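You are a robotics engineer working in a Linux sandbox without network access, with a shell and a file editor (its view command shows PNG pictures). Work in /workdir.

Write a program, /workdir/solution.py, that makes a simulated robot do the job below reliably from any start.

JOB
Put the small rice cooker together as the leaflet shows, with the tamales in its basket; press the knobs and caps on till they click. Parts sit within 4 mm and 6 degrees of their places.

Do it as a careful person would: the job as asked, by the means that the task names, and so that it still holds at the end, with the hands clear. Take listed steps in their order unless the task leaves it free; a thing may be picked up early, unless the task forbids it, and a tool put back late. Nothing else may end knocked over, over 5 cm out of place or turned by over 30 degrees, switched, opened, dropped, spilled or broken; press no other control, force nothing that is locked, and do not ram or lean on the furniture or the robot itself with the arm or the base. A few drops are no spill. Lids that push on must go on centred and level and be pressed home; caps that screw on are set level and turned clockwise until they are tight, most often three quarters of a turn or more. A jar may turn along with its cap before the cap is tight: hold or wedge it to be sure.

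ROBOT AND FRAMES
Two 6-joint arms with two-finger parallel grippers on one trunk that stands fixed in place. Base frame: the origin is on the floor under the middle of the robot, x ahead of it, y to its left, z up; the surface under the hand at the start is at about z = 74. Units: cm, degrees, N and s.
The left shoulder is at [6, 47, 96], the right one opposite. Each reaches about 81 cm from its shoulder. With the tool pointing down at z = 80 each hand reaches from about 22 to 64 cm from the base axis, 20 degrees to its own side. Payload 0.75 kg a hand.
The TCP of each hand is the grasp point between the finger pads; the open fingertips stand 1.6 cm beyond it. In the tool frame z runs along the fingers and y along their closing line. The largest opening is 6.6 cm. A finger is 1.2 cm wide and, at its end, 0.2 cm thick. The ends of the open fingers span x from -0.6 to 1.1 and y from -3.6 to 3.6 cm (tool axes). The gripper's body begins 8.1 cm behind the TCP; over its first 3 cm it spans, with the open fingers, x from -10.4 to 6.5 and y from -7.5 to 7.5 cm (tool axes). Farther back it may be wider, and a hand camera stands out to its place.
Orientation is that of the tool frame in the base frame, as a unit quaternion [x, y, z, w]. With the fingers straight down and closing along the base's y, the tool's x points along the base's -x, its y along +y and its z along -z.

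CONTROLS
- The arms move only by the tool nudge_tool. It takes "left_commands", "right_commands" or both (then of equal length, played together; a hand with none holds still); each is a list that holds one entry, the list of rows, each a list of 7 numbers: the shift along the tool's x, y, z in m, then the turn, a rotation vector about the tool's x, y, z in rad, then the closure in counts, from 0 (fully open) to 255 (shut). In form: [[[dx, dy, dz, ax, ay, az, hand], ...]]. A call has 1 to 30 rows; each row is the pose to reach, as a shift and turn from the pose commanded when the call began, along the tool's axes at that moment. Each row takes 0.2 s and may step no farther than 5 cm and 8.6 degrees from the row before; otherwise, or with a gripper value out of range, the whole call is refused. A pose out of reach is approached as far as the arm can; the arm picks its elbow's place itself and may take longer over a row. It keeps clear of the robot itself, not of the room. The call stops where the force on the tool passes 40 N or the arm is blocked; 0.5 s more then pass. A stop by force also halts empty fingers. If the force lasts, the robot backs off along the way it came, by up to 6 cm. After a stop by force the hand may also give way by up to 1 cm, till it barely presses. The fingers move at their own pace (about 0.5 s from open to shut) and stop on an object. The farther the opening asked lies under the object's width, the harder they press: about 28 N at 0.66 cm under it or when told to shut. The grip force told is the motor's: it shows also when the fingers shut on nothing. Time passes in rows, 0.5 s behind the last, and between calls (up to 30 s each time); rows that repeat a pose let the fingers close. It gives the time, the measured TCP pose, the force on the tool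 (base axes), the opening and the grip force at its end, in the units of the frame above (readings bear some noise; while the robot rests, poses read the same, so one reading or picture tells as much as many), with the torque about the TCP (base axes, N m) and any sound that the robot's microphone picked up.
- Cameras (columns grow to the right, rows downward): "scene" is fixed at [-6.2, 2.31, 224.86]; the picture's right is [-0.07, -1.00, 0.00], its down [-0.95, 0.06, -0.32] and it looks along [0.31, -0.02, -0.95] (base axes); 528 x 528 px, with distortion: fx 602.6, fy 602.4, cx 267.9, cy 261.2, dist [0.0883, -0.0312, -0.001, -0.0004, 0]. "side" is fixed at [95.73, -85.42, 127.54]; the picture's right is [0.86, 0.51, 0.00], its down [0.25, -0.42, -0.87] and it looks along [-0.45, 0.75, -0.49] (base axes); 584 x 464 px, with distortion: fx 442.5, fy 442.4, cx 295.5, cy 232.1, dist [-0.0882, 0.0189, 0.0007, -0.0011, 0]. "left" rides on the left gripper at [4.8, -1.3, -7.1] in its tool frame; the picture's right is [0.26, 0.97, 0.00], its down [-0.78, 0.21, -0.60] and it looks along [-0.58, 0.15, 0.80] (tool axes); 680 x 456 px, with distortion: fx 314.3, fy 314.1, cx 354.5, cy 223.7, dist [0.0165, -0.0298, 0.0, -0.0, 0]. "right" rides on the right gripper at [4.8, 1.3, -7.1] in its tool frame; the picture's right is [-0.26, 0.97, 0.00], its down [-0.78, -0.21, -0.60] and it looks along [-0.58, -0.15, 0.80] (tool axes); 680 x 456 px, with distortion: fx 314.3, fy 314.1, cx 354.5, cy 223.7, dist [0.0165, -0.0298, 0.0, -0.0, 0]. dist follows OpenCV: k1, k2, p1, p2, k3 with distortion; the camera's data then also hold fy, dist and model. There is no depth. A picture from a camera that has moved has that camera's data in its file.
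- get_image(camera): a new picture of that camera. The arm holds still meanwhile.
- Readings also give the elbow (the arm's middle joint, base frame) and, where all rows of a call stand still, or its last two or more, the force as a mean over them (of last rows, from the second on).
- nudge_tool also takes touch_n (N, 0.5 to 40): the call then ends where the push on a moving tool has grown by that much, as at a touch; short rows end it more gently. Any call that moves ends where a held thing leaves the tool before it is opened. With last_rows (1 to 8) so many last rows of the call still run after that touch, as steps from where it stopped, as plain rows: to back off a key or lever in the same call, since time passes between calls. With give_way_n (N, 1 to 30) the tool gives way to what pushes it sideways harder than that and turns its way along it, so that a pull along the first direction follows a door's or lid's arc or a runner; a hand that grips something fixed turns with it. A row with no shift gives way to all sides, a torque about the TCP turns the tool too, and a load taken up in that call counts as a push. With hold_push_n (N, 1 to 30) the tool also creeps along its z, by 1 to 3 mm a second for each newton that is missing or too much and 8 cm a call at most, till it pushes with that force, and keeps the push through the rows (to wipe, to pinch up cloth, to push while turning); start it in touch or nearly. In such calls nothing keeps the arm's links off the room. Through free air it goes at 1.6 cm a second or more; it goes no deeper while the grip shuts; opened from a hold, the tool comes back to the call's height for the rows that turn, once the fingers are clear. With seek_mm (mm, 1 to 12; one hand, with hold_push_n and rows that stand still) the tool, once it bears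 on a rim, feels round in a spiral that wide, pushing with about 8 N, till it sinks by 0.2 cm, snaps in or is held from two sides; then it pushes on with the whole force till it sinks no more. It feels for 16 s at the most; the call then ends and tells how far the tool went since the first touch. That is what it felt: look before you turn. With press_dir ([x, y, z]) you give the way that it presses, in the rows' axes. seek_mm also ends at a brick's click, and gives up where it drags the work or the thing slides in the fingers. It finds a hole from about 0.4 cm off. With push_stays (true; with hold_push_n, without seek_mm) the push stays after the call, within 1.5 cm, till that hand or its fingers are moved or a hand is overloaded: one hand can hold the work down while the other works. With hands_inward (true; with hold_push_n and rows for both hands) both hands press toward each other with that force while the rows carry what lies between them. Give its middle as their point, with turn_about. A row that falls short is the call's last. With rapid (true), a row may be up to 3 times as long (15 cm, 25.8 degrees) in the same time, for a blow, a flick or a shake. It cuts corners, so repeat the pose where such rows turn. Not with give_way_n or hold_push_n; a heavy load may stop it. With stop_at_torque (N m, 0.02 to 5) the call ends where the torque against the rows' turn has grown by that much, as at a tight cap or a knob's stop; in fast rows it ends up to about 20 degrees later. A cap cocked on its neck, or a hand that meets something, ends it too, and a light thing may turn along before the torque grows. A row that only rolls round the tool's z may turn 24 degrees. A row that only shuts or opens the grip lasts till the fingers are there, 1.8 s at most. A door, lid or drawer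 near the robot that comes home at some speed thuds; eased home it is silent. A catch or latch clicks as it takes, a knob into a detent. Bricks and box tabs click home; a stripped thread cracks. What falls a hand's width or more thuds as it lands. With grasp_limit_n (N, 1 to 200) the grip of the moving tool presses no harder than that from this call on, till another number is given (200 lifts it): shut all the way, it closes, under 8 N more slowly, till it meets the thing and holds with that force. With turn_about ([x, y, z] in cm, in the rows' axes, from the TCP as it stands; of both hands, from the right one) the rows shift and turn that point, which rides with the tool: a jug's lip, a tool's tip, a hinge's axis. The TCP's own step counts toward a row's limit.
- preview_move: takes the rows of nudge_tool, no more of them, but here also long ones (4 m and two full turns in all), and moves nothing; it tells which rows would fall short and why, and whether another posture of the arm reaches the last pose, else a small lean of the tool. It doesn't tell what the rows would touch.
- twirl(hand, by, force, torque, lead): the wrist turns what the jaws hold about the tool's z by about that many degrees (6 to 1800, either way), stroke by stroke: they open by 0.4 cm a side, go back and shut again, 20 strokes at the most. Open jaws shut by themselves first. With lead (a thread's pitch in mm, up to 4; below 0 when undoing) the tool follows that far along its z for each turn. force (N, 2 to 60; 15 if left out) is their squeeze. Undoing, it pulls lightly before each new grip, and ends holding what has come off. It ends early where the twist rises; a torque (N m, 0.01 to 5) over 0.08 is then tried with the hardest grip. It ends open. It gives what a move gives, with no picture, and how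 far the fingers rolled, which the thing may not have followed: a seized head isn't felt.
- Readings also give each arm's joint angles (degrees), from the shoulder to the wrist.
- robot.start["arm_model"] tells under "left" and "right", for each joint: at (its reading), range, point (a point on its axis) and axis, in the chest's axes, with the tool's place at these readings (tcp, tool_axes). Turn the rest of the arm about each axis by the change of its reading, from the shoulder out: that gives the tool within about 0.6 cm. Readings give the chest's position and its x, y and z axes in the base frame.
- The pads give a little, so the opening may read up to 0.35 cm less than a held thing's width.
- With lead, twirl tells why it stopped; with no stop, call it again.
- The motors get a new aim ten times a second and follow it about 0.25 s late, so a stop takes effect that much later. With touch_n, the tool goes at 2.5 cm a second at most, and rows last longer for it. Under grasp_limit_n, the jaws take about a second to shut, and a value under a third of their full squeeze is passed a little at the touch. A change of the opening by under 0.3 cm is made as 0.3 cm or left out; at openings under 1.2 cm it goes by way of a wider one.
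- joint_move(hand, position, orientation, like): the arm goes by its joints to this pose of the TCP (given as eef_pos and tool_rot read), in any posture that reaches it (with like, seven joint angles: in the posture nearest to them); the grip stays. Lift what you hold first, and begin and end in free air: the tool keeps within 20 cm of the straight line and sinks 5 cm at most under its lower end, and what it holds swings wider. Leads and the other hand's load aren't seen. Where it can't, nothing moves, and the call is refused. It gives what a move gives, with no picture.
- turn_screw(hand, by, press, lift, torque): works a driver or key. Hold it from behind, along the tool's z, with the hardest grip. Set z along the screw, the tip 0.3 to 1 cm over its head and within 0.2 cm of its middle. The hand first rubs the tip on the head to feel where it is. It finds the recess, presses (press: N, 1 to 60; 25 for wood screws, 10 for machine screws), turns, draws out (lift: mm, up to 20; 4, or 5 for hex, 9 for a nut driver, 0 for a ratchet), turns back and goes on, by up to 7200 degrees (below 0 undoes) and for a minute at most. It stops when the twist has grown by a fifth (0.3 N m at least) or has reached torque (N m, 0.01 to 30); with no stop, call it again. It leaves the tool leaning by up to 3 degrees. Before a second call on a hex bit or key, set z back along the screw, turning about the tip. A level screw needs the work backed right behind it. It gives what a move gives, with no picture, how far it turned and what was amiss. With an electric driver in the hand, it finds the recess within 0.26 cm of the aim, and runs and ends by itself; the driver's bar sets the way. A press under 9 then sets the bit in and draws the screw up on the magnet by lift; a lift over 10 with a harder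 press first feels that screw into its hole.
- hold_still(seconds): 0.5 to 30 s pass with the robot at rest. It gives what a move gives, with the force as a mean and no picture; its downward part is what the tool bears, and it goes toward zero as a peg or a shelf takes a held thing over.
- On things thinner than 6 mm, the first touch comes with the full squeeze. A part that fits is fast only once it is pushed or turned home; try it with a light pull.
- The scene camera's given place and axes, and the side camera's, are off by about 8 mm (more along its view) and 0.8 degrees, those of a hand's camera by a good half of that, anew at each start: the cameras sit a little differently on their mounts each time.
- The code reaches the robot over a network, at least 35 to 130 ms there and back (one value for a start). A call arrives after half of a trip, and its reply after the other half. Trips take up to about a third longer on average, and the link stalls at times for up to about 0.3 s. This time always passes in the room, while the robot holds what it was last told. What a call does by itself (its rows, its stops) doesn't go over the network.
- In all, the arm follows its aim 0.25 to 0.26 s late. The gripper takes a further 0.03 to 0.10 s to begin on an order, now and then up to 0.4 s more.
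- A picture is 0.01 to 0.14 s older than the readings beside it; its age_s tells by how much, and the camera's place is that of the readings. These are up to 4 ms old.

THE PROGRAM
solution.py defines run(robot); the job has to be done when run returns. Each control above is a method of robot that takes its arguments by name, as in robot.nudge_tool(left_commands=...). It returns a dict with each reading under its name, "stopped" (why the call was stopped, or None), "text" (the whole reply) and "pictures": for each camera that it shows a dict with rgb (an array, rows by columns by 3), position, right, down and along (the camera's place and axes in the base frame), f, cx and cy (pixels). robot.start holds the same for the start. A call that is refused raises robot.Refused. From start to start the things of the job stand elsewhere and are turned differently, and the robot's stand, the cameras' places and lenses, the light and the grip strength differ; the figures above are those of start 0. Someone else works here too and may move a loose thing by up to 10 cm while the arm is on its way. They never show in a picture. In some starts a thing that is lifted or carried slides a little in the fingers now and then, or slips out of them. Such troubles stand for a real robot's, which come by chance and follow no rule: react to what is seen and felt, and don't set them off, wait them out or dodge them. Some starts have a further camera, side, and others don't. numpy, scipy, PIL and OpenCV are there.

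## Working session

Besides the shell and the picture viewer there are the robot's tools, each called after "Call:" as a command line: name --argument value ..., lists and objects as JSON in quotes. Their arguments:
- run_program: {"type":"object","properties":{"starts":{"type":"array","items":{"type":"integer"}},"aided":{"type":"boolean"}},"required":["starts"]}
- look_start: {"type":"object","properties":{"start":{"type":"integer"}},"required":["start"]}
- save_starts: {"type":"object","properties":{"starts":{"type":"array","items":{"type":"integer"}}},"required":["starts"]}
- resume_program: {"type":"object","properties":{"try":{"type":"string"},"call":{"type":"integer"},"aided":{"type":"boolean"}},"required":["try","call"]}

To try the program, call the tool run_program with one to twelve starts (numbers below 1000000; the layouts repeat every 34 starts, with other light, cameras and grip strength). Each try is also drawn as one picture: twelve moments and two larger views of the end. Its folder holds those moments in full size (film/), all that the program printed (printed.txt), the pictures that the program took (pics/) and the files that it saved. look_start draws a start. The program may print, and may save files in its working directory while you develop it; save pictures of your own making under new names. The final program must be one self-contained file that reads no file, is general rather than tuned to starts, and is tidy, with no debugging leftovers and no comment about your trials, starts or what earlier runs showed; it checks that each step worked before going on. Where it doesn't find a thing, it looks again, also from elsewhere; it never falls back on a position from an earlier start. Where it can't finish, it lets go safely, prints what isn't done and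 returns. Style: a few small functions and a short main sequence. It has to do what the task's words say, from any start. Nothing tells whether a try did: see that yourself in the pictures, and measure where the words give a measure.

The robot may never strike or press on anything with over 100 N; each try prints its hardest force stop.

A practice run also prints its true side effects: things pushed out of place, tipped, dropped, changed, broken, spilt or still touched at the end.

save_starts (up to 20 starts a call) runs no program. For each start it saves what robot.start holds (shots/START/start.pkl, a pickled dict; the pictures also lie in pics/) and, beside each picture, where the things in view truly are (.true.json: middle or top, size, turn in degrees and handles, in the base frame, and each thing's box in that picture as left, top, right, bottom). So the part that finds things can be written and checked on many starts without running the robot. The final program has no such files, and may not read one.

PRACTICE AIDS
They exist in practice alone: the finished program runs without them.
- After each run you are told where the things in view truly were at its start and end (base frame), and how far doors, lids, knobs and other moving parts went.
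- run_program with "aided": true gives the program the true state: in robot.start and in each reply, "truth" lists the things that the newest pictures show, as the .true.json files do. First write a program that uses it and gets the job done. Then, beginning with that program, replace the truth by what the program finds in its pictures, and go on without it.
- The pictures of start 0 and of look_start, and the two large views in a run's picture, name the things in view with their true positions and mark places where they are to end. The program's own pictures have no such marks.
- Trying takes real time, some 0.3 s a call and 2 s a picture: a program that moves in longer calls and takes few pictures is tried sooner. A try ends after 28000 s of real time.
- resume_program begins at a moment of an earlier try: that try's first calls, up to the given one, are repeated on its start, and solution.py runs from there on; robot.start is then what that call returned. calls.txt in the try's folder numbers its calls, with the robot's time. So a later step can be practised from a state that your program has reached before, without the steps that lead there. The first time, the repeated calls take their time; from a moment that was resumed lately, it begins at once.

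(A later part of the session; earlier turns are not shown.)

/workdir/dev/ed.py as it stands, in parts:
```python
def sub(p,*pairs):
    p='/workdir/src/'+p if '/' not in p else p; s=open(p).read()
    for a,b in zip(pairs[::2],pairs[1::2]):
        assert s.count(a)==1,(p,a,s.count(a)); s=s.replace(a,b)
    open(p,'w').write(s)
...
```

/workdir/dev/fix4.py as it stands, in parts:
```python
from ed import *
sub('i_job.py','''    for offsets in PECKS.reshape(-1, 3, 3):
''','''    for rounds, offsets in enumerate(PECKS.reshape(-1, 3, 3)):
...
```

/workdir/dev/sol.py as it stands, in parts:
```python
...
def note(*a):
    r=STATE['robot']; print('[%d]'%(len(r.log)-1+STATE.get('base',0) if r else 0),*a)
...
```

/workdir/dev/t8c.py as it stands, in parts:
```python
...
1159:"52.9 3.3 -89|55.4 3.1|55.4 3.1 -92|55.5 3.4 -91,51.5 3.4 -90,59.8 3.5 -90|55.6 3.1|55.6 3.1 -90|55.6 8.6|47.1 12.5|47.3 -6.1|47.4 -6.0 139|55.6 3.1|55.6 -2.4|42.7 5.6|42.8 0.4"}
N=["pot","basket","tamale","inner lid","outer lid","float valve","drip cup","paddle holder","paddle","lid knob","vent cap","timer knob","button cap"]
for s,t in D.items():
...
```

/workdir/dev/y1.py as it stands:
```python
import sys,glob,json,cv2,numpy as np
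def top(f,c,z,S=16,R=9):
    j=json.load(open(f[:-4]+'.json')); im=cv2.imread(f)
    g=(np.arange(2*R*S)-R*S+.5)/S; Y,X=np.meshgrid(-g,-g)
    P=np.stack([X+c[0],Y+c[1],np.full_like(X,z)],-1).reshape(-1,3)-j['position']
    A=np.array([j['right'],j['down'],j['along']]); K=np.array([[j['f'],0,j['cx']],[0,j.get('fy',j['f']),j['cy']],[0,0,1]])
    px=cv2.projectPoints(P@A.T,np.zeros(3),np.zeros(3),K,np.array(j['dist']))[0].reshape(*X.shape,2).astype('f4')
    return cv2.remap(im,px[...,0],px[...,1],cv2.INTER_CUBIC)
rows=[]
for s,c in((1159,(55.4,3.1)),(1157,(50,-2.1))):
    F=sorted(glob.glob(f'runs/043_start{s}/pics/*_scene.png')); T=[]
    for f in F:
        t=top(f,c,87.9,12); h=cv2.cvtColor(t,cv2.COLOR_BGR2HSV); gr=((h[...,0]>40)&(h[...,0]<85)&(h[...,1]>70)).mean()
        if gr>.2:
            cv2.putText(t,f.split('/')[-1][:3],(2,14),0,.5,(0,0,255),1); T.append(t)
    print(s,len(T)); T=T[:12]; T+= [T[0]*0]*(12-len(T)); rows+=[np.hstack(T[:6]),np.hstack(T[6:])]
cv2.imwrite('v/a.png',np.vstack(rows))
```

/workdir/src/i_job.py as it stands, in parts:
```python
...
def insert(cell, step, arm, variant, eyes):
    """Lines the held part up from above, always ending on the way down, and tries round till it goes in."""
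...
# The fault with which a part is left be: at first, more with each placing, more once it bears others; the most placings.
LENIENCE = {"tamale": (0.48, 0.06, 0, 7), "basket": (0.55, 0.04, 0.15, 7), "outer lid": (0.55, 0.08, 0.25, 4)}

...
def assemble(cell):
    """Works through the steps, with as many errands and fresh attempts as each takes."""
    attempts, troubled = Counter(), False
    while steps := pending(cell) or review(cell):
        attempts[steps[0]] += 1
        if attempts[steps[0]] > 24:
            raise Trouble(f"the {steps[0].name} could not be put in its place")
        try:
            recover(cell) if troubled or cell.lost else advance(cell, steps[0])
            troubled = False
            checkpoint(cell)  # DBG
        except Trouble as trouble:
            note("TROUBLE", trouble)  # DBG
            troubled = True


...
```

Call:
run_program --starts '[1160,1161,1162,1163,1164,1165,1166,1167,1168,1169,1170,1171]'

```text
start 1160: the program ran to its end; ended at 1491 s after 1025 calls; force stops 0; side effects: none; picture: runs/046_start1160/film.png
truly, at the start (base frame, cm): small cooker body middle [57.4, 4.3, 79.7], turned -91.0 degrees; small inner pot middle [65.4, 27.0, 79.1], turned -90.0 degrees; steamer basket middle [67.9, -25.4, 76.9], turned -93.0 degrees; tamale middle [43.1, 23.5, 75.5], turned -90.0 degrees; tamale middle [48.2, 23.5, 75.5], turned -90.0 degrees; tamale middle [53.3, 23.5, 75.5], turned -90.0 degrees; inner lid middle [46.8, -41.2, 77.0], turned 172.0 degrees; outer lid middle [50.0, 40.4, 76.4], turned -90.0 degrees; float valve middle [59.1, 56.5, 75.3], turned 179.0 degrees; drip cup middle [38.8, -21.6, 76.4], turned -138.0 degrees; paddle holder middle [40.8, 0.0, 77.0], turned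 -166.0 degrees; rice paddle middle [67.6, -46.9, 82.9], turned 54.0 degrees; lid knob middle [68.9, 54.4, 75.1], turned 43.0 degrees; vent cap middle [74.7, -39.6, 75.2], turned 137.0 degrees; timer knob middle [40.1, -6.3, 74.9], turned 74.0 degrees; button cap middle [39.5, 15.5, 74.8], turned 12.0 degrees
truly, at the end (base frame, cm): small cooker body middle [54.8, 8.9, 79.7], turned -97.0 degrees; small inner pot middle [57.5, 8.5, 82.7], turned -160.0 degrees; steamer basket middle [57.4, 8.6, 89.1], turned -95.0 degrees; tamale middle [61.3, 8.9, 89.0], turned -95.0 degrees; tamale middle [57.3, 8.6, 89.0], turned -96.0 degrees; tamale middle [53.3, 9.0, 89.0], turned -95.0 degrees; inner lid middle [57.4, 8.5, 93.5], turned -44.0 degrees; outer lid middle [57.4, 8.5, 93.1], turned -97.0 degrees; float valve middle [58.1, 13.9, 93.6], turned 82.0 degrees; drip cup middle [50.4, 18.6, 81.6], turned 125.0 degrees; paddle holder middle [47.9, 0.3, 80.9], turned 156.0 degrees; rice paddle middle [47.9, 0.4, 86.9], turned 129.0 degrees; lid knob middle [57.4, 8.5, 96.2], turned -48.0 degrees; vent cap middle [56.7, 3.0, 94.4], turned -158.0 degrees; timer knob middle [45.0, 12.6, 78.9], turned 28.0 degrees; button cap middle [44.3, 7.5, 78.8], turned 71.0 degrees
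Not done, or not well in place: tamale.

start 1161: the program ran to its end; ended at 948 s after 640 calls; force stops 0; side effects: none; picture: runs/046_start1161/film.png
truly, at the start (base frame, cm): small cooker body middle [46.8, -1.7, 79.7], turned -92.0 degrees; small inner pot middle [56.6, 20.9, 79.1], turned -92.0 degrees; steamer basket middle [56.6, -26.4, 76.9], turned -84.0 degrees; tamale middle [29.5, 18.1, 75.1], turned -90.0 degrees; tamale middle [38.3, 28.1, 75.5], turned 126.0 degrees; tamale middle [44.4, 17.9, 75.5], turned -92.0 degrees; inner lid middle [39.9, -48.0, 77.0], turned -163.0 degrees; outer lid middle [41.9, 42.8, 76.4], turned -95.0 degrees; float valve middle [55.6, 49.3, 75.3], turned -33.0 degrees; drip cup middle [29.0, -31.6, 76.4], turned 38.0 degrees; paddle holder middle [66.3, -12.2, 77.0], turned 171.0 degrees; rice paddle middle [39.8, -29.9, 82.9], turned 126.0 degrees; lid knob middle [63.6, 32.2, 75.5], turned -158.0 degrees; vent cap middle [71.5, -40.0, 74.8], turned -16.0 degrees; timer knob middle [31.0, 1.1, 74.9], turned -84.0 degrees; button cap middle [60.2, 54.2, 74.8], turned -151.0 degrees
truly, at the end (base frame, cm): small cooker body middle [46.8, -1.7, 79.7], turned -92.0 degrees; small inner pot middle [49.6, -1.9, 82.7], turned 176.0 degrees; steamer basket middle [49.5, -1.8, 89.1], turned -91.0 degrees; tamale middle [53.5, -2.0, 89.0], turned -91.0 degrees; tamale middle [49.4, -1.8, 89.0], turned 89.0 degrees; inner lid middle [49.4, -1.9, 93.5], turned 177.0 degrees; outer lid middle [49.4, -1.8, 93.1], turned -93.0 degrees; float valve middle [49.7, 3.7, 93.6], turned -125.0 degrees; drip cup middle [41.3, 7.6, 81.6], turned -92.0 degrees; paddle holder middle [40.8, -11.0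, 80.9], turned 134.0 degrees; rice paddle middle [40.8, -11.1, 86.9], turned 136.0 degrees; lid knob middle [49.4, -1.9, 96.2], turned 131.0 degrees; vent cap middle [49.1, -7.3, 94.4], turned -28.0 degrees; timer knob middle [36.7, 1.1, 78.9], turned -175.0 degrees; button cap middle [36.5, -4.1, 78.8], turned 119.0 degrees; pot mat middle [48.9, 28.2, 74.7], turned -92.0 degrees
The rice cooker is put together.

start 1162: the program ran to its end; ended at 893 s after 578 calls; force stops 0; side effects: none; picture: runs/046_start1162/film.png
truly, at the start (base frame, cm): small cooker body middle [51.2, 4.1, 79.7], turned 93.0 degrees; small inner pot middle [55.4, 27.0, 79.1], turned -90.0 degrees; steamer basket middle [62.2, -21.3, 76.9], turned -96.0 degrees; tamale middle [33.1, 23.5, 75.5], turned -90.0 degrees; tamale middle [32.6, 12.4, 75.1], turned 72.0 degrees; tamale middle [43.3, 23.5, 75.5], turned -90.0 degrees; inner lid middle [36.3, -35.8, 77.0], turned 57.0 degrees; outer lid middle [40.0, 40.4, 76.4], turned -90.0 degrees; float valve middle [62.3, 55.3, 75.3], turned 113.0 degrees; drip cup middle [29.3, -13.7, 76.6], turned -71.0 degrees; paddle holder middle [42.7, -18.9, 77.4], turned 158.0 degrees; rice paddle middle [69.8, -48.4, 82.5], turned -120.0 degrees; lid knob middle [63.7, 40.7, 75.5], turned 162.0 degrees; vent cap middle [55.9, -46.1, 74.8], turned 64.0 degrees; timer knob middle [48.6, -16.1, 75.3], turned 3.0 degrees; button cap middle [43.2, 53.1, 74.8], turned -35.0 degrees
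truly, at the end (base frame, cm): small cooker body middle [45.0, 2.2, 79.7], turned -53.0 degrees; small inner pot middle [47.3, 3.9, 82.7], turned -141.0 degrees; steamer basket middle [47.2, 3.7, 89.1], turned -53.0 degrees; tamale middle [43.8, 1.1, 89.0], turned -52.0 degrees; tamale middle [50.5, 6.2, 89.0], turned 129.0 degrees; inner lid middle [47.1, 3.6, 93.5], turned 14.0 degrees; outer lid middle [47.1, 3.7, 93.1], turned -54.0 degrees; float valve middle [43.8, 8.1, 93.6], turned 80.0 degrees; drip cup middle [34.9, 6.1, 81.6], turned -54.0 degrees; paddle holder middle [46.2, -8.8, 80.9], turned 105.0 degrees; rice paddle middle [46.2, -8.9, 86.9], turned -8.0 degrees; lid knob middle [47.1, 3.6, 96.2], turned 109.0 degrees; vent cap middle [50.3, -0.7, 94.4], turned 11.0 degrees; timer knob middle [35.4, -2.0, 78.9], turned -150.0 degrees; button cap middle [38.6, -6.2, 78.8], turned -139.0 degrees; lid mat middle [47.4, -28.0, 75.9], turned -90.0 degrees
The rice cooker is put together.

start 1163: the program ran to its end; ended at 1091 s after 642 calls; force stops 0; side effects: none; picture: runs/046_start1163/film.png
truly, at the start (base frame, cm): small cooker body middle [45.3, -3.4, 79.7], turned 1.0 degrees; small inner pot middle [55.4, 22.0, 79.1], turned -90.0 degrees; steamer basket middle [55.2, -26.2, 76.9], turned -90.0 degrees; tamale middle [30.7, 17.5, 75.5], turned 20.0 degrees; tamale middle [38.2, 18.5, 75.5], turned -90.0 degrees; tamale middle [43.3, 18.5, 75.5], turned -90.0 degrees; inner lid middle [38.5, -48.3, 77.0], turned -103.0 degrees; outer lid middle [40.0, 35.4, 76.4], turned -90.0 degrees; float valve middle [62.6, 0.9, 75.3], turned 132.0 degrees; drip cup middle [29.1, -28.1, 76.4], turned -150.0 degrees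; paddle holder middle [29.6, 4.8, 77.0], turned -108.0 degrees; rice paddle middle [69.3, -22.9, 82.5], turned -163.0 degrees; lid knob middle [59.4, 51.3, 75.1], turned -21.0 degrees; vent cap middle [60.3, -6.1, 74.8], turned 105.0 degrees; timer knob middle [38.2, -30.0, 75.3], turned 74.0 degrees; button cap middle [39.2, 52.7, 74.8], turned -110.0 degrees
truly, at the end (base frame, cm): small cooker body middle [41.4, -4.1, 79.7], turned -94.0 degrees; small inner pot middle [44.0, -4.3, 82.7], turned 174.0 degrees; steamer basket middle [44.1, -4.4, 89.1], turned 86.0 degrees; tamale middle [39.9, -4.2, 89.0], turned 87.0 degrees; tamale middle [44.0, -4.3, 89.0], turned -94.0 degrees; inner lid middle [44.0, -4.4, 93.5], turned 174.0 degrees; outer lid middle [44.0, -4.3, 93.1], turned -95.0 degrees; float valve middle [44.5, 1.1, 93.6], turned -169.0 degrees; drip cup middle [36.2, 5.4, 81.6], turned 106.0 degrees; paddle holder middle [35.1, -13.1, 80.9], turned 159.0 degrees; rice paddle middle [35.0, -13.0, 86.9], turned -45.0 degrees; lid knob middle [44.0, -4.4, 96.2], turned -114.0 degrees; vent cap middle [43.6, -9.8, 94.4], turned 20.0 degrees; timer knob middle [31.4, -1.0, 78.9], turned -21.0 degrees; button cap middle [31.0, -6.2, 78.8], turned 156.0 degrees; pot mat middle [47.4, 29.0, 74.7], turned -90.0 degrees
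The rice cooker is put together.

start 1164: the program ran to its end; ended at 943 s after 653 calls; force stops 0; side effects: none; picture: runs/046_start1164/film.png
truly, at the start (base frame, cm): small cooker body middle [48.0, -1.3, 79.7], turned -92.0 degrees; small inner pot middle [56.7, 27.0, 79.1], turned -85.0 degrees; steamer basket middle [54.9, -25.3, 76.9], turned -88.0 degrees; tamale middle [34.3, 29.3, 75.5], turned -75.0 degrees; tamale middle [39.9, 21.9, 75.5], turned -85.0 degrees; tamale middle [44.9, 22.4, 75.5], turned -85.0 degrees; inner lid middle [39.7, -39.3, 77.0], turned -88.0 degrees; outer lid middle [41.2, 45.9, 76.4], turned 94.0 degrees; float valve middle [40.9, 31.7, 75.7], turned -33.0 degrees; drip cup middle [54.0, -39.2, 76.8], turned 14.0 degrees; paddle holder middle [30.7, 4.8, 77.0], turned 178.0 degrees; rice paddle middle [63.2, -42.8, 82.9], turned 85.0 degrees; lid knob middle [63.0, 44.9, 75.5], turned -133.0 degrees; vent cap middle [55.3, -55.6, 74.8], turned 178.0 degrees; timer knob middle [32.0, -11.0, 74.9], turned 170.0 degrees; button cap middle [34.2, 19.7, 75.2], turned 49.0 degrees
truly, at the end (base frame, cm): small cooker body middle [48.0, -1.3, 79.7], turned -92.0 degrees; small inner pot middle [50.7, -1.4, 82.7], turned -179.0 degrees; steamer basket middle [50.8, -1.5, 89.1], turned -92.0 degrees; tamale middle [55.0, -1.8, 89.0], turned 89.0 degrees; tamale middle [46.4, -1.5, 89.0], turned -92.0 degrees; tamale middle [50.7, -1.6, 89.0], turned -92.0 degrees; inner lid middle [50.6, -1.6, 93.5], turned -109.0 degrees; outer lid middle [50.6, -1.5, 93.1], turned -91.0 degrees; float valve middle [50.7, 4.0, 93.6], turned -125.0 degrees; drip cup middle [42.5, 8.1, 81.6], turned 73.0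 degrees; paddle holder middle [41.9, -10.6, 80.9], turned 88.0 degrees; rice paddle middle [41.8, -10.6, 86.9], turned 136.0 degrees; lid knob middle [50.6, -1.6, 96.2], turned 136.0 degrees; vent cap middle [50.5, -7.0, 94.4], turned 98.0 degrees; timer knob middle [37.9, 1.5, 78.9], turned 79.0 degrees; button cap middle [37.7, -3.7, 78.8], turned -44.0 degrees
The rice cooker is put together.

start 1165: the program ran to its end; ended at 954 s after 660 calls; force stops 0; side effects: none; picture: runs/046_start1165/film.png
truly, at the start (base frame, cm): small cooker body middle [48.7, -0.4, 79.7], turned -88.0 degrees; small inner pot middle [54.4, 23.7, 79.1], turned -87.0 degrees; steamer basket middle [56.4, -25.2, 76.9], turned -88.0 degrees; tamale middle [31.2, 0.1, 75.1], turned -59.0 degrees; tamale middle [37.4, 19.4, 75.5], turned -87.0 degrees; tamale middle [42.5, 19.6, 75.5], turned -87.0 degrees; inner lid middle [46.3, -47.8, 77.0], turned -136.0 degrees; outer lid middle [38.4, 36.3, 76.4], turned -87.0 degrees; float valve middle [54.6, 45.0, 75.7], turned -26.0 degrees; drip cup middle [31.8, -9.1, 76.4], turned -85.0 degrees; paddle holder middle [42.1, -17.3, 77.4], turned -94.0 degrees; rice paddle middle [68.2, -54.8, 82.5], turned -58.0 degrees; lid knob middle [60.8, 43.3, 75.5], turned 27.0 degrees; vent cap middle [28.8, -32.9, 74.8], turned -153.0 degrees; timer knob middle [34.2, -25.7, 75.3], turned -100.0 degrees; button cap middle [56.1, 35.7, 75.2], turned -85.0 degrees
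truly, at the end (base frame, cm): small cooker body middle [48.7, -0.4, 79.7], turned -88.0 degrees; small inner pot middle [51.4, -0.4, 82.7], turned -39.0 degrees; steamer basket middle [51.4, -0.5, 89.1], turned -88.0 degrees; tamale middle [47.1, -0.7, 89.0], turned -88.0 degrees; tamale middle [55.6, -0.3, 89.0], turned -87.0 degrees; tamale middle [51.4, -0.6, 89.0], turned -87.0 degrees; inner lid middle [51.4, -0.5, 93.5], turned -169.0 degrees; outer lid middle [51.4, -0.4, 93.1], turned -88.0 degrees; float valve middle [51.2, 5.1, 93.6], turned -111.0 degrees; drip cup middle [42.6, 8.6, 81.6], turned -133.0 degrees; paddle holder middle [43.3, -10.0, 80.9], turned 177.0 degrees; rice paddle middle [43.4, -9.9, 86.9], turned -41.0 degrees; lid knob middle [51.4, -0.5, 96.2], turned -62.0 degrees; vent cap middle [51.5, -5.9, 94.4], turned -71.0 degrees; timer knob middle [38.4, 1.7, 78.9], turned 175.0 degrees; button cap middle [38.5, -3.4, 78.8], turned -73.0 degrees
The rice cooker is put together.

start 1166: the program ran to its end; ended at 1045 s after 663 calls; force stops 0; side effects: none; picture: runs/046_start1166/film.png
truly, at the start (base frame, cm): small cooker body middle [49.6, 3.2, 79.7], turned -172.0 degrees; small inner pot middle [55.4, 27.0, 79.1], turned -90.0 degrees; steamer basket middle [55.2, -21.2, 76.9], turned -90.0 degrees; tamale middle [33.1, 23.5, 75.5], turned -90.0 degrees; tamale middle [38.2, 23.5, 75.5], turned -90.0 degrees; tamale middle [43.3, 23.5, 75.5], turned -90.0 degrees; inner lid middle [35.5, -35.7, 77.0], turned 95.0 degrees; outer lid middle [40.0, 40.4, 76.4], turned -90.0 degrees; float valve middle [58.7, 56.9, 75.3], turned 135.0 degrees; drip cup middle [37.4, -14.9, 76.8], turned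 -14.0 degrees; paddle holder middle [30.9, -4.9, 77.0], turned -156.0 degrees; rice paddle middle [69.9, -19.0, 82.5], turned -154.0 degrees; lid knob middle [52.0, 54.7, 75.1], turned 46.0 degrees; vent cap middle [53.8, -46.1, 74.8], turned -141.0 degrees; timer knob middle [31.3, -14.2, 75.3], turned 56.0 degrees; button cap middle [61.4, 40.4, 75.2], turned 177.0 degrees
truly, at the end (base frame, cm): small cooker body middle [45.8, 3.6, 79.7], turned -99.0 degrees; small inner pot middle [48.6, 3.0, 82.7], turned 172.0 degrees; steamer basket middle [48.4, 3.0, 89.1], turned -99.0 degrees; tamale middle [48.3, 3.0, 89.0], turned -99.0 degrees; tamale middle [44.4, 3.7, 89.0], turned -99.0 degrees; inner lid middle [48.4, 2.9, 93.5], turned 56.0 degrees; outer lid middle [48.5, 2.9, 93.1], turned -99.0 degrees; float valve middle [49.4, 8.3, 93.6], turned 36.0 degrees; drip cup middle [41.7, 13.6, 81.6], turned -83.0 degrees; paddle holder middle [38.8, -4.7, 80.9], turned 111.0 degrees; rice paddle middle [38.7, -4.7, 86.9], turned -52.0 degrees; lid knob middle [48.4, 2.9, 96.2], turned -53.0 degrees; vent cap middle [47.6, -2.5, 94.4], turned 152.0 degrees; timer knob middle [36.2, 7.7, 78.9], turned 77.0 degrees; button cap middle [35.3, 2.6, 78.8], turned -179.0 degrees; pot mat middle [47.4, 34.0, 74.7], turned -90.0 degrees
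The rice cooker is put together.

start 1167: the program ran to its end; ended at 1182 s after 847 calls; force stops 0; side effects: none; picture: runs/046_start1167/film.png
truly, at the start (base frame, cm): small cooker body middle [48.5, -0.1, 79.7], turned -88.0 degrees; small inner pot middle [55.4, 22.0, 79.1], turned -90.0 degrees; steamer basket middle [55.6, -30.0, 76.9], turned -89.0 degrees; tamale middle [30.3, -2.6, 75.1], turned -128.0 degrees; tamale middle [38.2, 18.5, 75.5], turned -90.0 degrees; tamale middle [43.3, 18.5, 75.5], turned -90.0 degrees; inner lid middle [40.6, -53.2, 77.0], turned -104.0 degrees; outer lid middle [40.0, 35.4, 76.4], turned -90.0 degrees; float valve middle [67.7, 42.0, 75.3], turned -36.0 degrees; drip cup middle [29.6, -33.5, 76.4], turned -145.0 degrees; paddle holder middle [41.1, -36.6, 77.4], turned -40.0 degrees; rice paddle middle [62.0, -51.1, 82.9], turned -5.0 degrees; lid knob middle [56.0, 39.3, 75.5], turned 25.0 degrees; vent cap middle [65.6, -45.0, 75.1], turned -167.0 degrees; timer knob middle [40.6, -26.0, 75.3], turned 110.0 degrees; button cap middle [52.0, 48.4, 74.8], turned 16.0 degrees
truly, at the end (base frame, cm): small cooker body middle [48.0, 0.0, 79.7], turned -93.0 degrees; small inner pot middle [50.5, -0.3, 82.7], turned 177.0 degrees; steamer basket middle [50.6, -0.3, 89.1], turned -94.0 degrees; tamale middle [54.8, -0.6, 89.0], turned -93.0 degrees; tamale middle [50.7, -0.3, 89.0], turned -94.0 degrees; tamale middle [46.5, 0.0, 89.0], turned -94.0 degrees; inner lid middle [50.7, -0.4, 93.5], turned -97.0 degrees; outer lid middle [50.7, -0.4, 93.1], turned -94.0 degrees; float valve middle [51.0, 5.0, 93.6], turned -121.0 degrees; drip cup middle [42.7, 9.3, 81.6], turned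 126.0 degrees; paddle holder middle [41.8, -9.2, 80.9], turned -132.0 degrees; rice paddle middle [41.7, -9.3, 86.9], turned -43.0 degrees; lid knob middle [50.7, -0.4, 96.2], turned 24.0 degrees; vent cap middle [50.4, -5.9, 94.4], turned -109.0 degrees; timer knob middle [37.9, 2.9, 78.9], turned 17.0 degrees; button cap middle [37.7, -2.3, 78.8], turned -76.0 degrees
The rice cooker is put together.

start 1168: the program ran to its end; ended at 1001 s after 636 calls; force stops 0; side effects: none; picture: runs/046_start1168/film.png
truly, at the start (base frame, cm): small cooker body middle [53.7, 2.5, 79.7], turned -89.0 degrees; small inner pot middle [60.4, 27.0, 79.1], turned -90.0 degrees; steamer basket middle [72.1, -22.0, 76.8], turned 178.0 degrees; tamale middle [33.8, 25.6, 75.1], turned 101.0 degrees; tamale middle [45.9, 32.3, 75.5], turned 18.0 degrees; tamale middle [48.3, 23.5, 75.5], turned -90.0 degrees; inner lid middle [40.3, -40.4, 77.0], turned -81.0 degrees; outer lid middle [45.3, 50.0, 76.4], turned 169.0 degrees; float valve middle [71.4, 16.8, 75.3], turned 143.0 degrees; drip cup middle [39.2, -21.8, 76.8], turned -90.0 degrees; paddle holder middle [59.4, -19.5, 77.4], turned 157.0 degrees; rice paddle middle [70.4, -47.9, 82.5], turned -155.0 degrees; lid knob middle [67.9, 55.9, 75.1], turned 142.0 degrees; vent cap middle [60.1, -47.5, 74.8], turned -98.0 degrees; timer knob middle [37.3, -1.4, 74.9], turned -33.0 degrees; button cap middle [60.5, 42.9, 75.2], turned -4.0 degrees
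truly, at the end (base frame, cm): small cooker body middle [49.7, 6.2, 79.7], turned -101.0 degrees; small inner pot middle [52.3, 5.4, 82.7], turned 168.0 degrees; steamer basket middle [52.4, 5.5, 89.1], turned -101.0 degrees; tamale middle [52.5, 5.7, 89.0], turned 81.0 degrees; tamale middle [56.3, 5.0, 89.0], turned -100.0 degrees; tamale middle [48.3, 6.4, 89.0], turned -100.0 degrees; inner lid middle [52.2, 5.5, 93.5], turned 38.0 degrees; outer lid middle [52.2, 5.5, 93.1], turned -101.0 degrees; float valve middle [53.3, 11.0, 93.6], turned 122.0 degrees; drip cup middle [45.7, 16.3, 81.6], turned -164.0 degrees; paddle holder middle [42.3, -2.0, 80.9], turned 77.0 degrees; rice paddle middle [42.3, -1.9, 86.9], turned 129.0 degrees; lid knob middle [52.2, 5.5, 96.2], turned 41.0 degrees; vent cap middle [51.1, 0.1, 94.4], turned -109.0 degrees; timer knob middle [40.1, 10.5, 78.9], turned -104.0 degrees; button cap middle [39.1, 5.4, 78.8], turned -45.0 degrees
The rice cooker is put together.

start 1169: the program ran to its end; ended at 1019 s after 664 calls; force stops 0; side effects: none; picture: runs/046_start1169/film.png
truly, at the start (base frame, cm): small cooker body middle [53.5, 1.5, 79.7], turned -90.0 degrees; small inner pot middle [60.4, 27.0, 79.1], turned -90.0 degrees; steamer basket middle [60.2, -21.2, 76.9], turned -90.0 degrees; tamale middle [33.3, 26.3, 75.1], turned 92.0 degrees; tamale middle [35.7, 16.5, 75.4], turned 68.0 degrees; tamale middle [48.3, 23.5, 75.5], turned -90.0 degrees; inner lid middle [40.0, -40.1, 77.0], turned 1.0 degrees; outer lid middle [45.0, 40.4, 76.4], turned -90.0 degrees; float valve middle [65.5, 44.0, 75.7], turned -77.0 degrees; drip cup middle [34.3, -28.1, 76.6], turned -88.0 degrees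; paddle holder middle [37.1, -15.5, 77.4], turned 11.0 degrees; rice paddle middle [44.0, -24.1, 82.9], turned 173.0 degrees; lid knob middle [67.4, 54.9, 75.1], turned -38.0 degrees; vent cap middle [72.5, -50.0, 74.8], turned 180.0 degrees; timer knob middle [36.9, -4.6, 74.9], turned -33.0 degrees; button cap middle [70.0, 40.7, 74.8], turned 53.0 degrees
truly, at the end (base frame, cm): small cooker body middle [50.6, 6.4, 79.7], turned -79.0 degrees; small inner pot middle [53.1, 6.8, 82.7], turned -169.0 degrees; steamer basket middle [53.1, 6.8, 89.1], turned -80.0 degrees; tamale middle [53.2, 6.8, 89.0], turned 100.0 degrees; tamale middle [57.4, 7.6, 89.0], turned 100.0 degrees; tamale middle [49.1, 6.1, 89.0], turned -79.0 degrees; inner lid middle [53.2, 6.7, 93.5], turned -50.0 degrees; outer lid middle [53.2, 6.7, 93.1], turned -79.0 degrees; float valve middle [52.2, 12.1, 93.6], turned -136.0 degrees; drip cup middle [43.3, 14.3, 81.6], turned 152.0 degrees; paddle holder middle [46.8, -4.0, 80.9], turned -68.0 degrees; rice paddle middle [46.9, -4.0, 86.9], turned -35.0 degrees; lid knob middle [53.2, 6.7, 96.2], turned -95.0 degrees; vent cap middle [54.3, 1.3, 94.4], turned -170.0 degrees; timer knob middle [40.1, 6.9, 78.9], turned -60.0 degrees; button cap middle [41.1, 1.8, 78.8], turned 52.0 degrees
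The rice cooker is put together.

start 1170: the program ran to its end; ended at 910 s after 592 calls; force stops 0; side effects: none; picture: runs/046_start1170/film.png
truly, at the start (base frame, cm): small cooker body middle [47.4, -1.9, 79.7], turned -90.0 degrees; small inner pot middle [56.2, 26.9, 79.1], turned -173.0 degrees; steamer basket middle [62.3, -25.7, 76.9], turned -85.0 degrees; tamale middle [31.4, 14.6, 75.5], turned -42.0 degrees; tamale middle [38.2, 18.5, 75.5], turned -90.0 degrees; tamale middle [43.3, 18.5, 75.5], turned -90.0 degrees; inner lid middle [38.3, -44.1, 77.0], turned 101.0 degrees; outer lid middle [36.8, 41.5, 76.3], turned 93.0 degrees; float valve middle [67.2, 37.2, 75.3], turned -96.0 degrees; drip cup middle [39.3, -25.0, 76.8], turned -85.0 degrees; paddle holder middle [52.8, -41.3, 77.4], turned -166.0 degrees; rice paddle middle [49.2, -57.0, 74.9], turned -15.0 degrees; lid knob middle [59.8, 53.1, 75.1], turned -143.0 degrees; vent cap middle [67.8, -43.8, 74.8], turned 50.0 degrees; timer knob middle [31.0, -1.7, 74.9], turned 128.0 degrees; button cap middle [54.9, 44.1, 75.2], turned -165.0 degrees
truly, at the end (base frame, cm): small cooker body middle [47.4, -2.0, 79.7], turned -90.0 degrees; small inner pot middle [50.1, -2.0, 82.7], turned 98.0 degrees; steamer basket middle [50.2, -2.1, 89.1], turned -89.0 degrees; tamale middle [50.1, -2.0, 89.0], turned -90.0 degrees; tamale middle [45.9, -2.1, 89.0], turned -89.0 degrees; tamale middle [54.3, -2.1, 89.0], turned -89.0 degrees; inner lid middle [50.1, -2.2, 93.5], turned 62.0 degrees; outer lid middle [50.1, -2.1, 93.1], turned -89.0 degrees; float valve middle [50.0, 3.4, 93.6], turned -176.0 degrees; drip cup middle [41.6, 7.2, 81.6], turned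 165.0 degrees; paddle holder middle [41.6, -11.4, 80.9], turned 102.0 degrees; rice paddle middle [41.6, -11.4, 86.9], turned 138.0 degrees; lid knob middle [50.1, -2.2, 96.2], turned 128.0 degrees; vent cap middle [50.2, -7.6, 94.4], turned 113.0 degrees; timer knob middle [37.2, 0.5, 78.9], turned 50.0 degrees; button cap middle [37.2, -4.7, 78.8], turned 106.0 degrees
The rice cooker is put together.

start 1171: the program ran to its end; ended at 931 s after 622 calls; force stops 0; side effects: none; picture: runs/046_start1171/film.png
truly, at the start (base frame, cm): small cooker body middle [44.9, -4.2, 79.7], turned -89.0 degrees; small inner pot middle [54.1, 19.5, 79.1], turned -91.0 degrees; steamer basket middle [53.2, -28.7, 76.9], turned -87.0 degrees; tamale middle [31.8, 16.3, 75.5], turned -91.0 degrees; tamale middle [28.5, -2.2, 75.1], turned -98.0 degrees; tamale middle [38.3, 14.7, 75.5], turned 109.0 degrees; inner lid middle [38.3, -43.1, 77.0], turned -87.0 degrees; outer lid middle [38.9, 33.1, 76.4], turned -91.0 degrees; float valve middle [62.4, 53.8, 75.3], turned 71.0 degrees; drip cup middle [32.2, -30.4, 76.8], turned -87.0 degrees; paddle holder middle [38.6, -25.7, 77.4], turned -87.0 degrees; rice paddle middle [66.6, -58.1, 74.9], turned 38.0 degrees; lid knob middle [52.2, 42.8, 75.4], turned 56.0 degrees; vent cap middle [54.3, -40.4, 75.2], turned -50.0 degrees; timer knob middle [29.0, -10.8, 74.9], turned -15.0 degrees; button cap middle [57.6, 32.7, 75.2], turned -93.0 degrees
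truly, at the end (base frame, cm): small cooker body middle [44.9, -4.2, 79.7], turned -89.0 degrees; small inner pot middle [47.5, -4.2, 82.7], turned -178.0 degrees; steamer basket middle [47.6, -4.3, 89.1], turned -89.0 degrees; tamale middle [43.4, -4.3, 89.0], turned -88.0 degrees; tamale middle [51.8, -4.2, 89.0], turned -89.0 degrees; tamale middle [47.6, -4.3, 89.0], turned 92.0 degrees; inner lid middle [47.6, -4.3, 93.5], turned -147.0 degrees; outer lid middle [47.6, -4.2, 93.1], turned -89.0 degrees; float valve middle [47.5, 1.3, 93.6], turned -143.0 degrees; drip cup middle [38.9, 4.9, 81.6], turned -56.0 degrees; paddle holder middle [39.4, -13.7, 80.9], turned -24.0 degrees; rice paddle middle [39.5, -13.6, 86.9], turned 139.0 degrees; lid knob middle [47.6, -4.3, 96.2], turned 50.0 degrees; vent cap middle [47.7, -9.7, 94.4], turned -138.0 degrees; timer knob middle [34.7, -1.9, 78.9], turned -25.0 degrees; button cap middle [34.8, -7.1, 78.8], turned -78.0 degrees
The rice cooker is put together.
```

```bash
cd /workdir; python - <<'E'
t=open('dev/t8c.py').read(); i=t.index('D={'); j=t.index('N=["pot"')
D='''D={
1160:"54.8 8.9 -97|57.5 8.5|57.4 8.6 -95|61.3 8.9 -95,57.3 8.6 -96,53.3 9.0 -95|57.4 8.5|57.4 8.5 -97|58.1 13.9|50.4 18.6|47.9 0.3|47.9 0.4 129|57.4 8.5|56.7 3.0|45.0 12.6|44.3 7.5",
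1161:"46.8 -1.7 -92|49.6 -1.9|49.5 -1.8 -91|53.5 -2.0 -91,49.4 -1.8 89|49.4 -1.9|49.4 -1.8 -93|49.7 3.7|41.3 7.6|40.8 -11.0|40.8 -11.1 136|49.4 -1.9|49.1 -7.3|36.7 1.1|36.5 -4.1",
1162:"45.0 2.2 -53|47.3 3.9|47.2 3.7 -53|43.8 1.1 -52,50.5 6.2 129|47.1 3.6|47.1 3.7 -54|43.8 8.1|34.9 6.1|46.2 -8.8|46.2 -8.9 -8|47.1 3.6|50.3 -0.7|35.4 -2.0|38.6 -6.2",
1163:"41.4 -4.1 -94|44.0 -4.3|44.1 -4.4 86|39.9 -4.2 87,44.0 -4.3 -94|44.0 -4.4|44.0 -4.3 -95|44.5 1.1|36.2 5.4|35.1 -13.1|35.0 -13.0 -45|44.0 -4.4|43.6 -9.8|31.4 -1.0|31.0 -6.2",
1164:"48.0 -1.3 -92|50.7 -1.4|50.8 -1.5 -92|55.0 -1.8 89,46.4 -1.5 -92,50.7 -1.6 -92|50.6 -1.6|50.6 -1.5 -91|50.7 4.0|42.5 8.1|41.9 -10.6|41.8 -10.6 136|50.6 -1.6|50.5 -7.0|37.9 1.5|37.7 -3.7",
1165:"48.7 -0.4 -88|51.4 -0.4|51.4 -0.5 -88|47.1 -0.7 -88,55.6 -0.3 -87,51.4 -0.6 -87|51.4 -0.5|51.4 -0.4 -88|51.2 5.1|42.6 8.6|43.3 -10.0|43.4 -9.9 -41|51.4 -0.5|51.5 -5.9|38.4 1.7|38.5 -3.4",
1166:"45.8 3.6 -99|48.6 3.0|48.4 3.0 -99|48.3 3.0 -99,44.4 3.7 -99|48.4 2.9|48.5 2.9 -99|49.4 8.3|41.7 13.6|38.8 -4.7|38.7 -4.7 -52|48.4 2.9|47.6 -2.5|36.2 7.7|35.3 2.6",
1167:"48.0 0.0 -93|50.5 -0.3|50.6 -0.3 -94|54.8 -0.6 -93,50.7 -0.3 -94,46.5 0.0 -94|50.7 -0.4|50.7 -0.4 -94|51.0 5.0|42.7 9.3|41.8 -9.2|41.7 -9.3 -43|50.7 -0.4|50.4 -5.9|37.9 2.9|37.7 -2.3",
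1168:"49.7 6.2 -101|52.3 5.4|52.4 5.5 -101|52.5 5.7 81,56.3 5.0 -100,48.3 6.4 -100|52.2 5.5|52.2 5.5 -101|53.3 11.0|45.7 16.3|42.3 -2.0|42.3 -1.9 129|52.2 5.5|51.1 0.1|40.1 10.5|39.1 5.4",
1169:"50.6 6.4 -79|53.1 6.8|53.1 6.8 -80|53.2 6.8 100,57.4 7.6 100,49.1 6.1 -79|53.2 6.7|53.2 6.7 -79|52.2 12.1|43.3 14.3|46.8 -4.0|46.9 -4.0 -35|53.2 6.7|54.3 1.3|40.1 6.9|41.1 1.8",
1170:"47.4 -2.0 -90|50.1 -2.0|50.2 -2.1 -89|50.1 -2.0 -90,45.9 -2.1 -89,54.3 -2.1 -89|50.1 -2.2|50.1 -2.1 -89|50.0 3.4|41.6 7.2|41.6 -11.4|41.6 -11.4 138|50.1 -2.2|50.2 -7.6|37.2 0.5|37.2 -4.7",
1171:"44.9 -4.2 -89|47.5 -4.2|47.6 -4.3 -89|43.4 -4.3 -88,51.8 -4.2 -89,47.6 -4.3 92|47.6 -4.3|47.6 -4.2 -89|47.5 1.3|38.9 4.9|39.4 -13.7|39.5 -13.6 139|47.6 -4.3|47.7 -9.7|34.7 -1.9|34.8 -7.1"}
'''
open('dev/t8d.py','w').write(t[:i]+D+t[j:])
E
python dev/t8d.py
python - <<'E'
t=open('/workdir/dev/y1.py').read(); i=t.index('rows=[]')
open('/workdir/dev/y2.py','w').write(t[:i]+'''
rows=[]
for s,c in((1160,(57.4,8.6)),(1161,(49.5,-1.8)),(1162,(47.2,3.7)),(1163,(44.1,-4.4)),(1166,(48.4,3.0))):
    F=sorted(glob.glob(f'runs/046_start{s}/pics/*_scene.png')); T=[]
    for f in F:
        t=top(f,c,87.9,12); h=cv2.cvtColor(t,cv2.COLOR_BGR2HSV); gr=((h[...,0]>40)&(h[...,0]<85)&(h[...,1]>70)).mean()
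        if gr>.15:
            cv2.putText(t,str(s)+' '+f.split('/')[-1][:3],(2,14),0,.5,(0,0,255),1); T.append(t)
    print(s,len(T))
    if s==1160: T=T[-24:]; rows+=T+[T[0]*0]*(24-len(T))
    else: rows+=T[-2:]
cv2.imwrite('v/a.png',np.vstack([np.hstack(rows[i:i+8]) for i in range(0,32,8)]))
''')
E
python dev/y2.py
```

```text
1160 worst 11.1 mm (tamale), 2.5 deg (basket)
     tamales vs basket mm [7.4, 1.0, 1.3]
1161 worst 2.6 mm (vent cap), 1.3 deg (outer lid)
     tamales vs basket mm [2.7, 1.0]
1162 worst 2.7 mm (vent cap), 3.2 deg (paddle)
     tamales vs basket mm [0.5, 1.0]
1163 worst 2.1 mm (paddle), 1.4 deg (outer lid)
     tamales vs basket mm [1.0, 1.4]
1164 worst 1.9 mm (paddle), 0.9 deg (outer lid)
     tamales vs basket mm [1.6, 2.2, 1.4]
1165 worst 1.6 mm (paddle), 1.2 deg (tamale)
     tamales vs basket mm [0.8, 0.6, 1.0]
1166 worst 2.0 mm (paddle holder), 0.5 deg (basket)
     tamales vs basket mm [1.0, 1.9]
1167 worst 2.4 mm (float valve), 1.6 deg (paddle)
     tamales vs basket mm [0.3, 1.0, 1.3]
1168 worst 3.0 mm (tamale), 1.8 deg (paddle)
     tamales vs basket mm [2.2, 4.1, 1.1]
1169 worst 1.8 mm (basket), 3.7 deg (paddle)
     tamales vs basket mm [1.0, 1.4, 1.8]
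1170 worst 1.6 mm (tamale), 1.2 deg (basket)
     tamales vs basket mm [1.4, 1.0, 1.6]
1171 worst 2.0 mm (paddle), 0.9 deg (tamale)
     tamales vs basket mm [0.8, 0.5, 0.0]
1160 21
1161 8
1162 6
1163 7
1166 8
```

View /workdir/v/a.png

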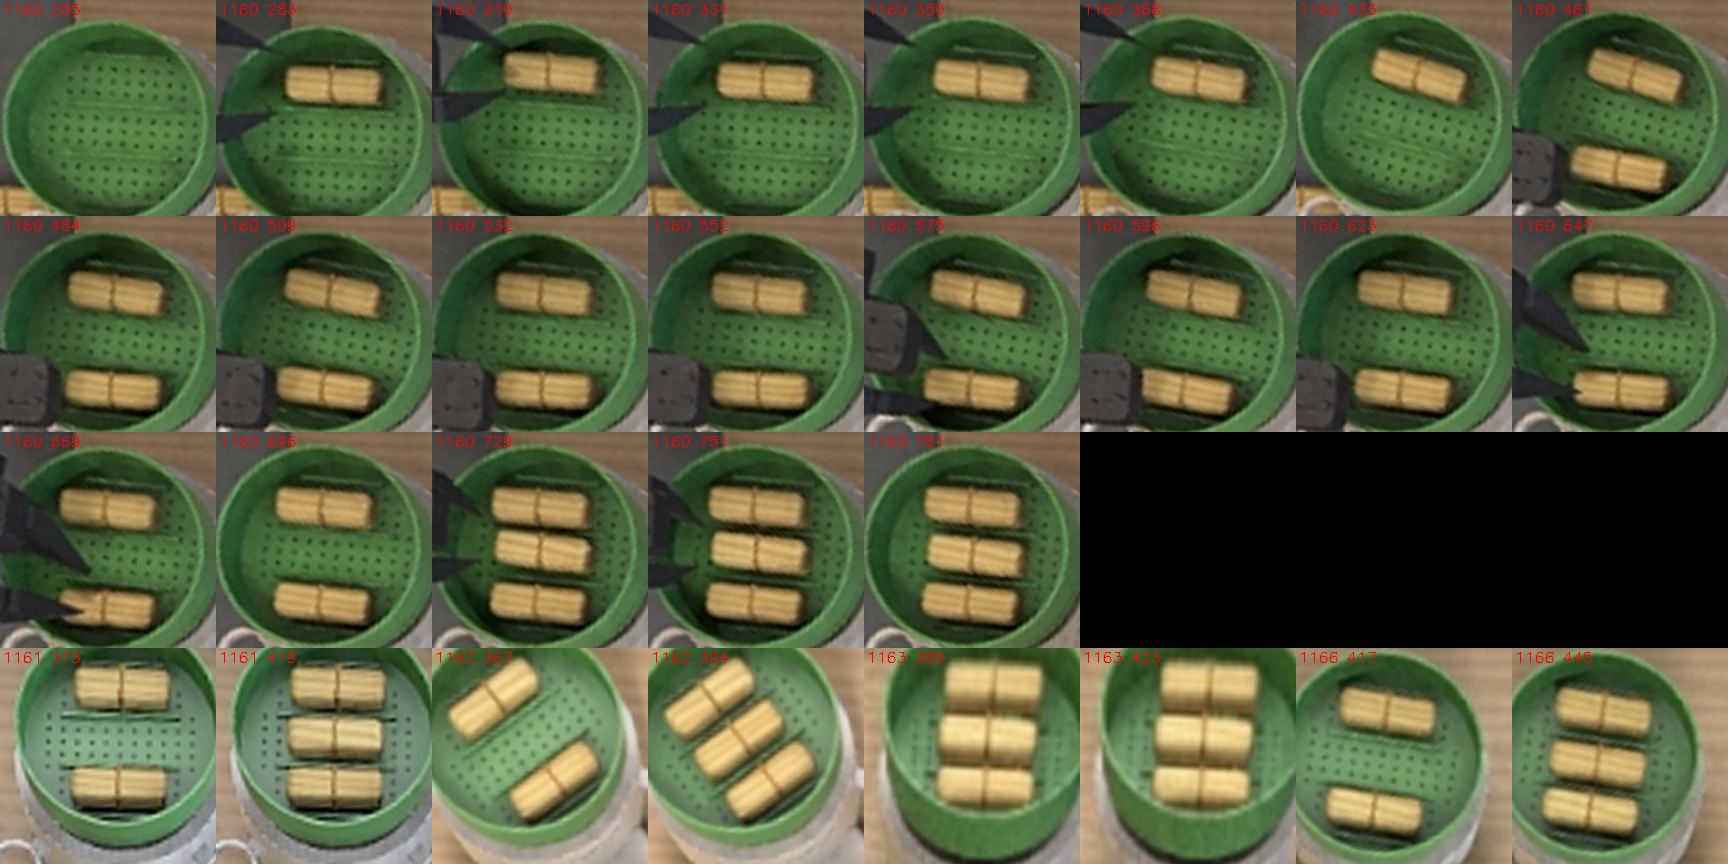

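```bash
cd /workdir; cp -r src src_046; python - <<'E'
import sys; sys.path.insert(0,'dev')
from ed import sub
sub('i_job.py',
'''{"tamale": (0.48, 0.06, 0, 7), "basket": (0.55, 0.04, 0.15, 7),''','''{"tamale": (0.5, 0.035, 0, 12), "basket": (0.55, 0.03, 0.15, 11),''',
'''attempts[steps[0]] > 24''','''attempts[steps[0]] > 32''')
E
python build.py && python -c "import solution" && diff solution_046.py solution.py; cp solution.py solution_047.py; grep -c "DBG\|note(\|open(" solution.py
```

```text
1920c1920
< LENIENCE = {"tamale": (0.48, 0.06, 0, 7), "basket": (0.55, 0.04, 0.15, 7), "outer lid": (0.55, 0.08, 0.25, 4)}
---
> LENIENCE = {"tamale": (0.5, 0.035, 0, 12), "basket": (0.55, 0.03, 0.15, 11), "outer lid": (0.55, 0.08, 0.25, 4)}
2138c2138
<         if attempts[steps[0]] > 24:
---
>         if attempts[steps[0]] > 32:
0
```

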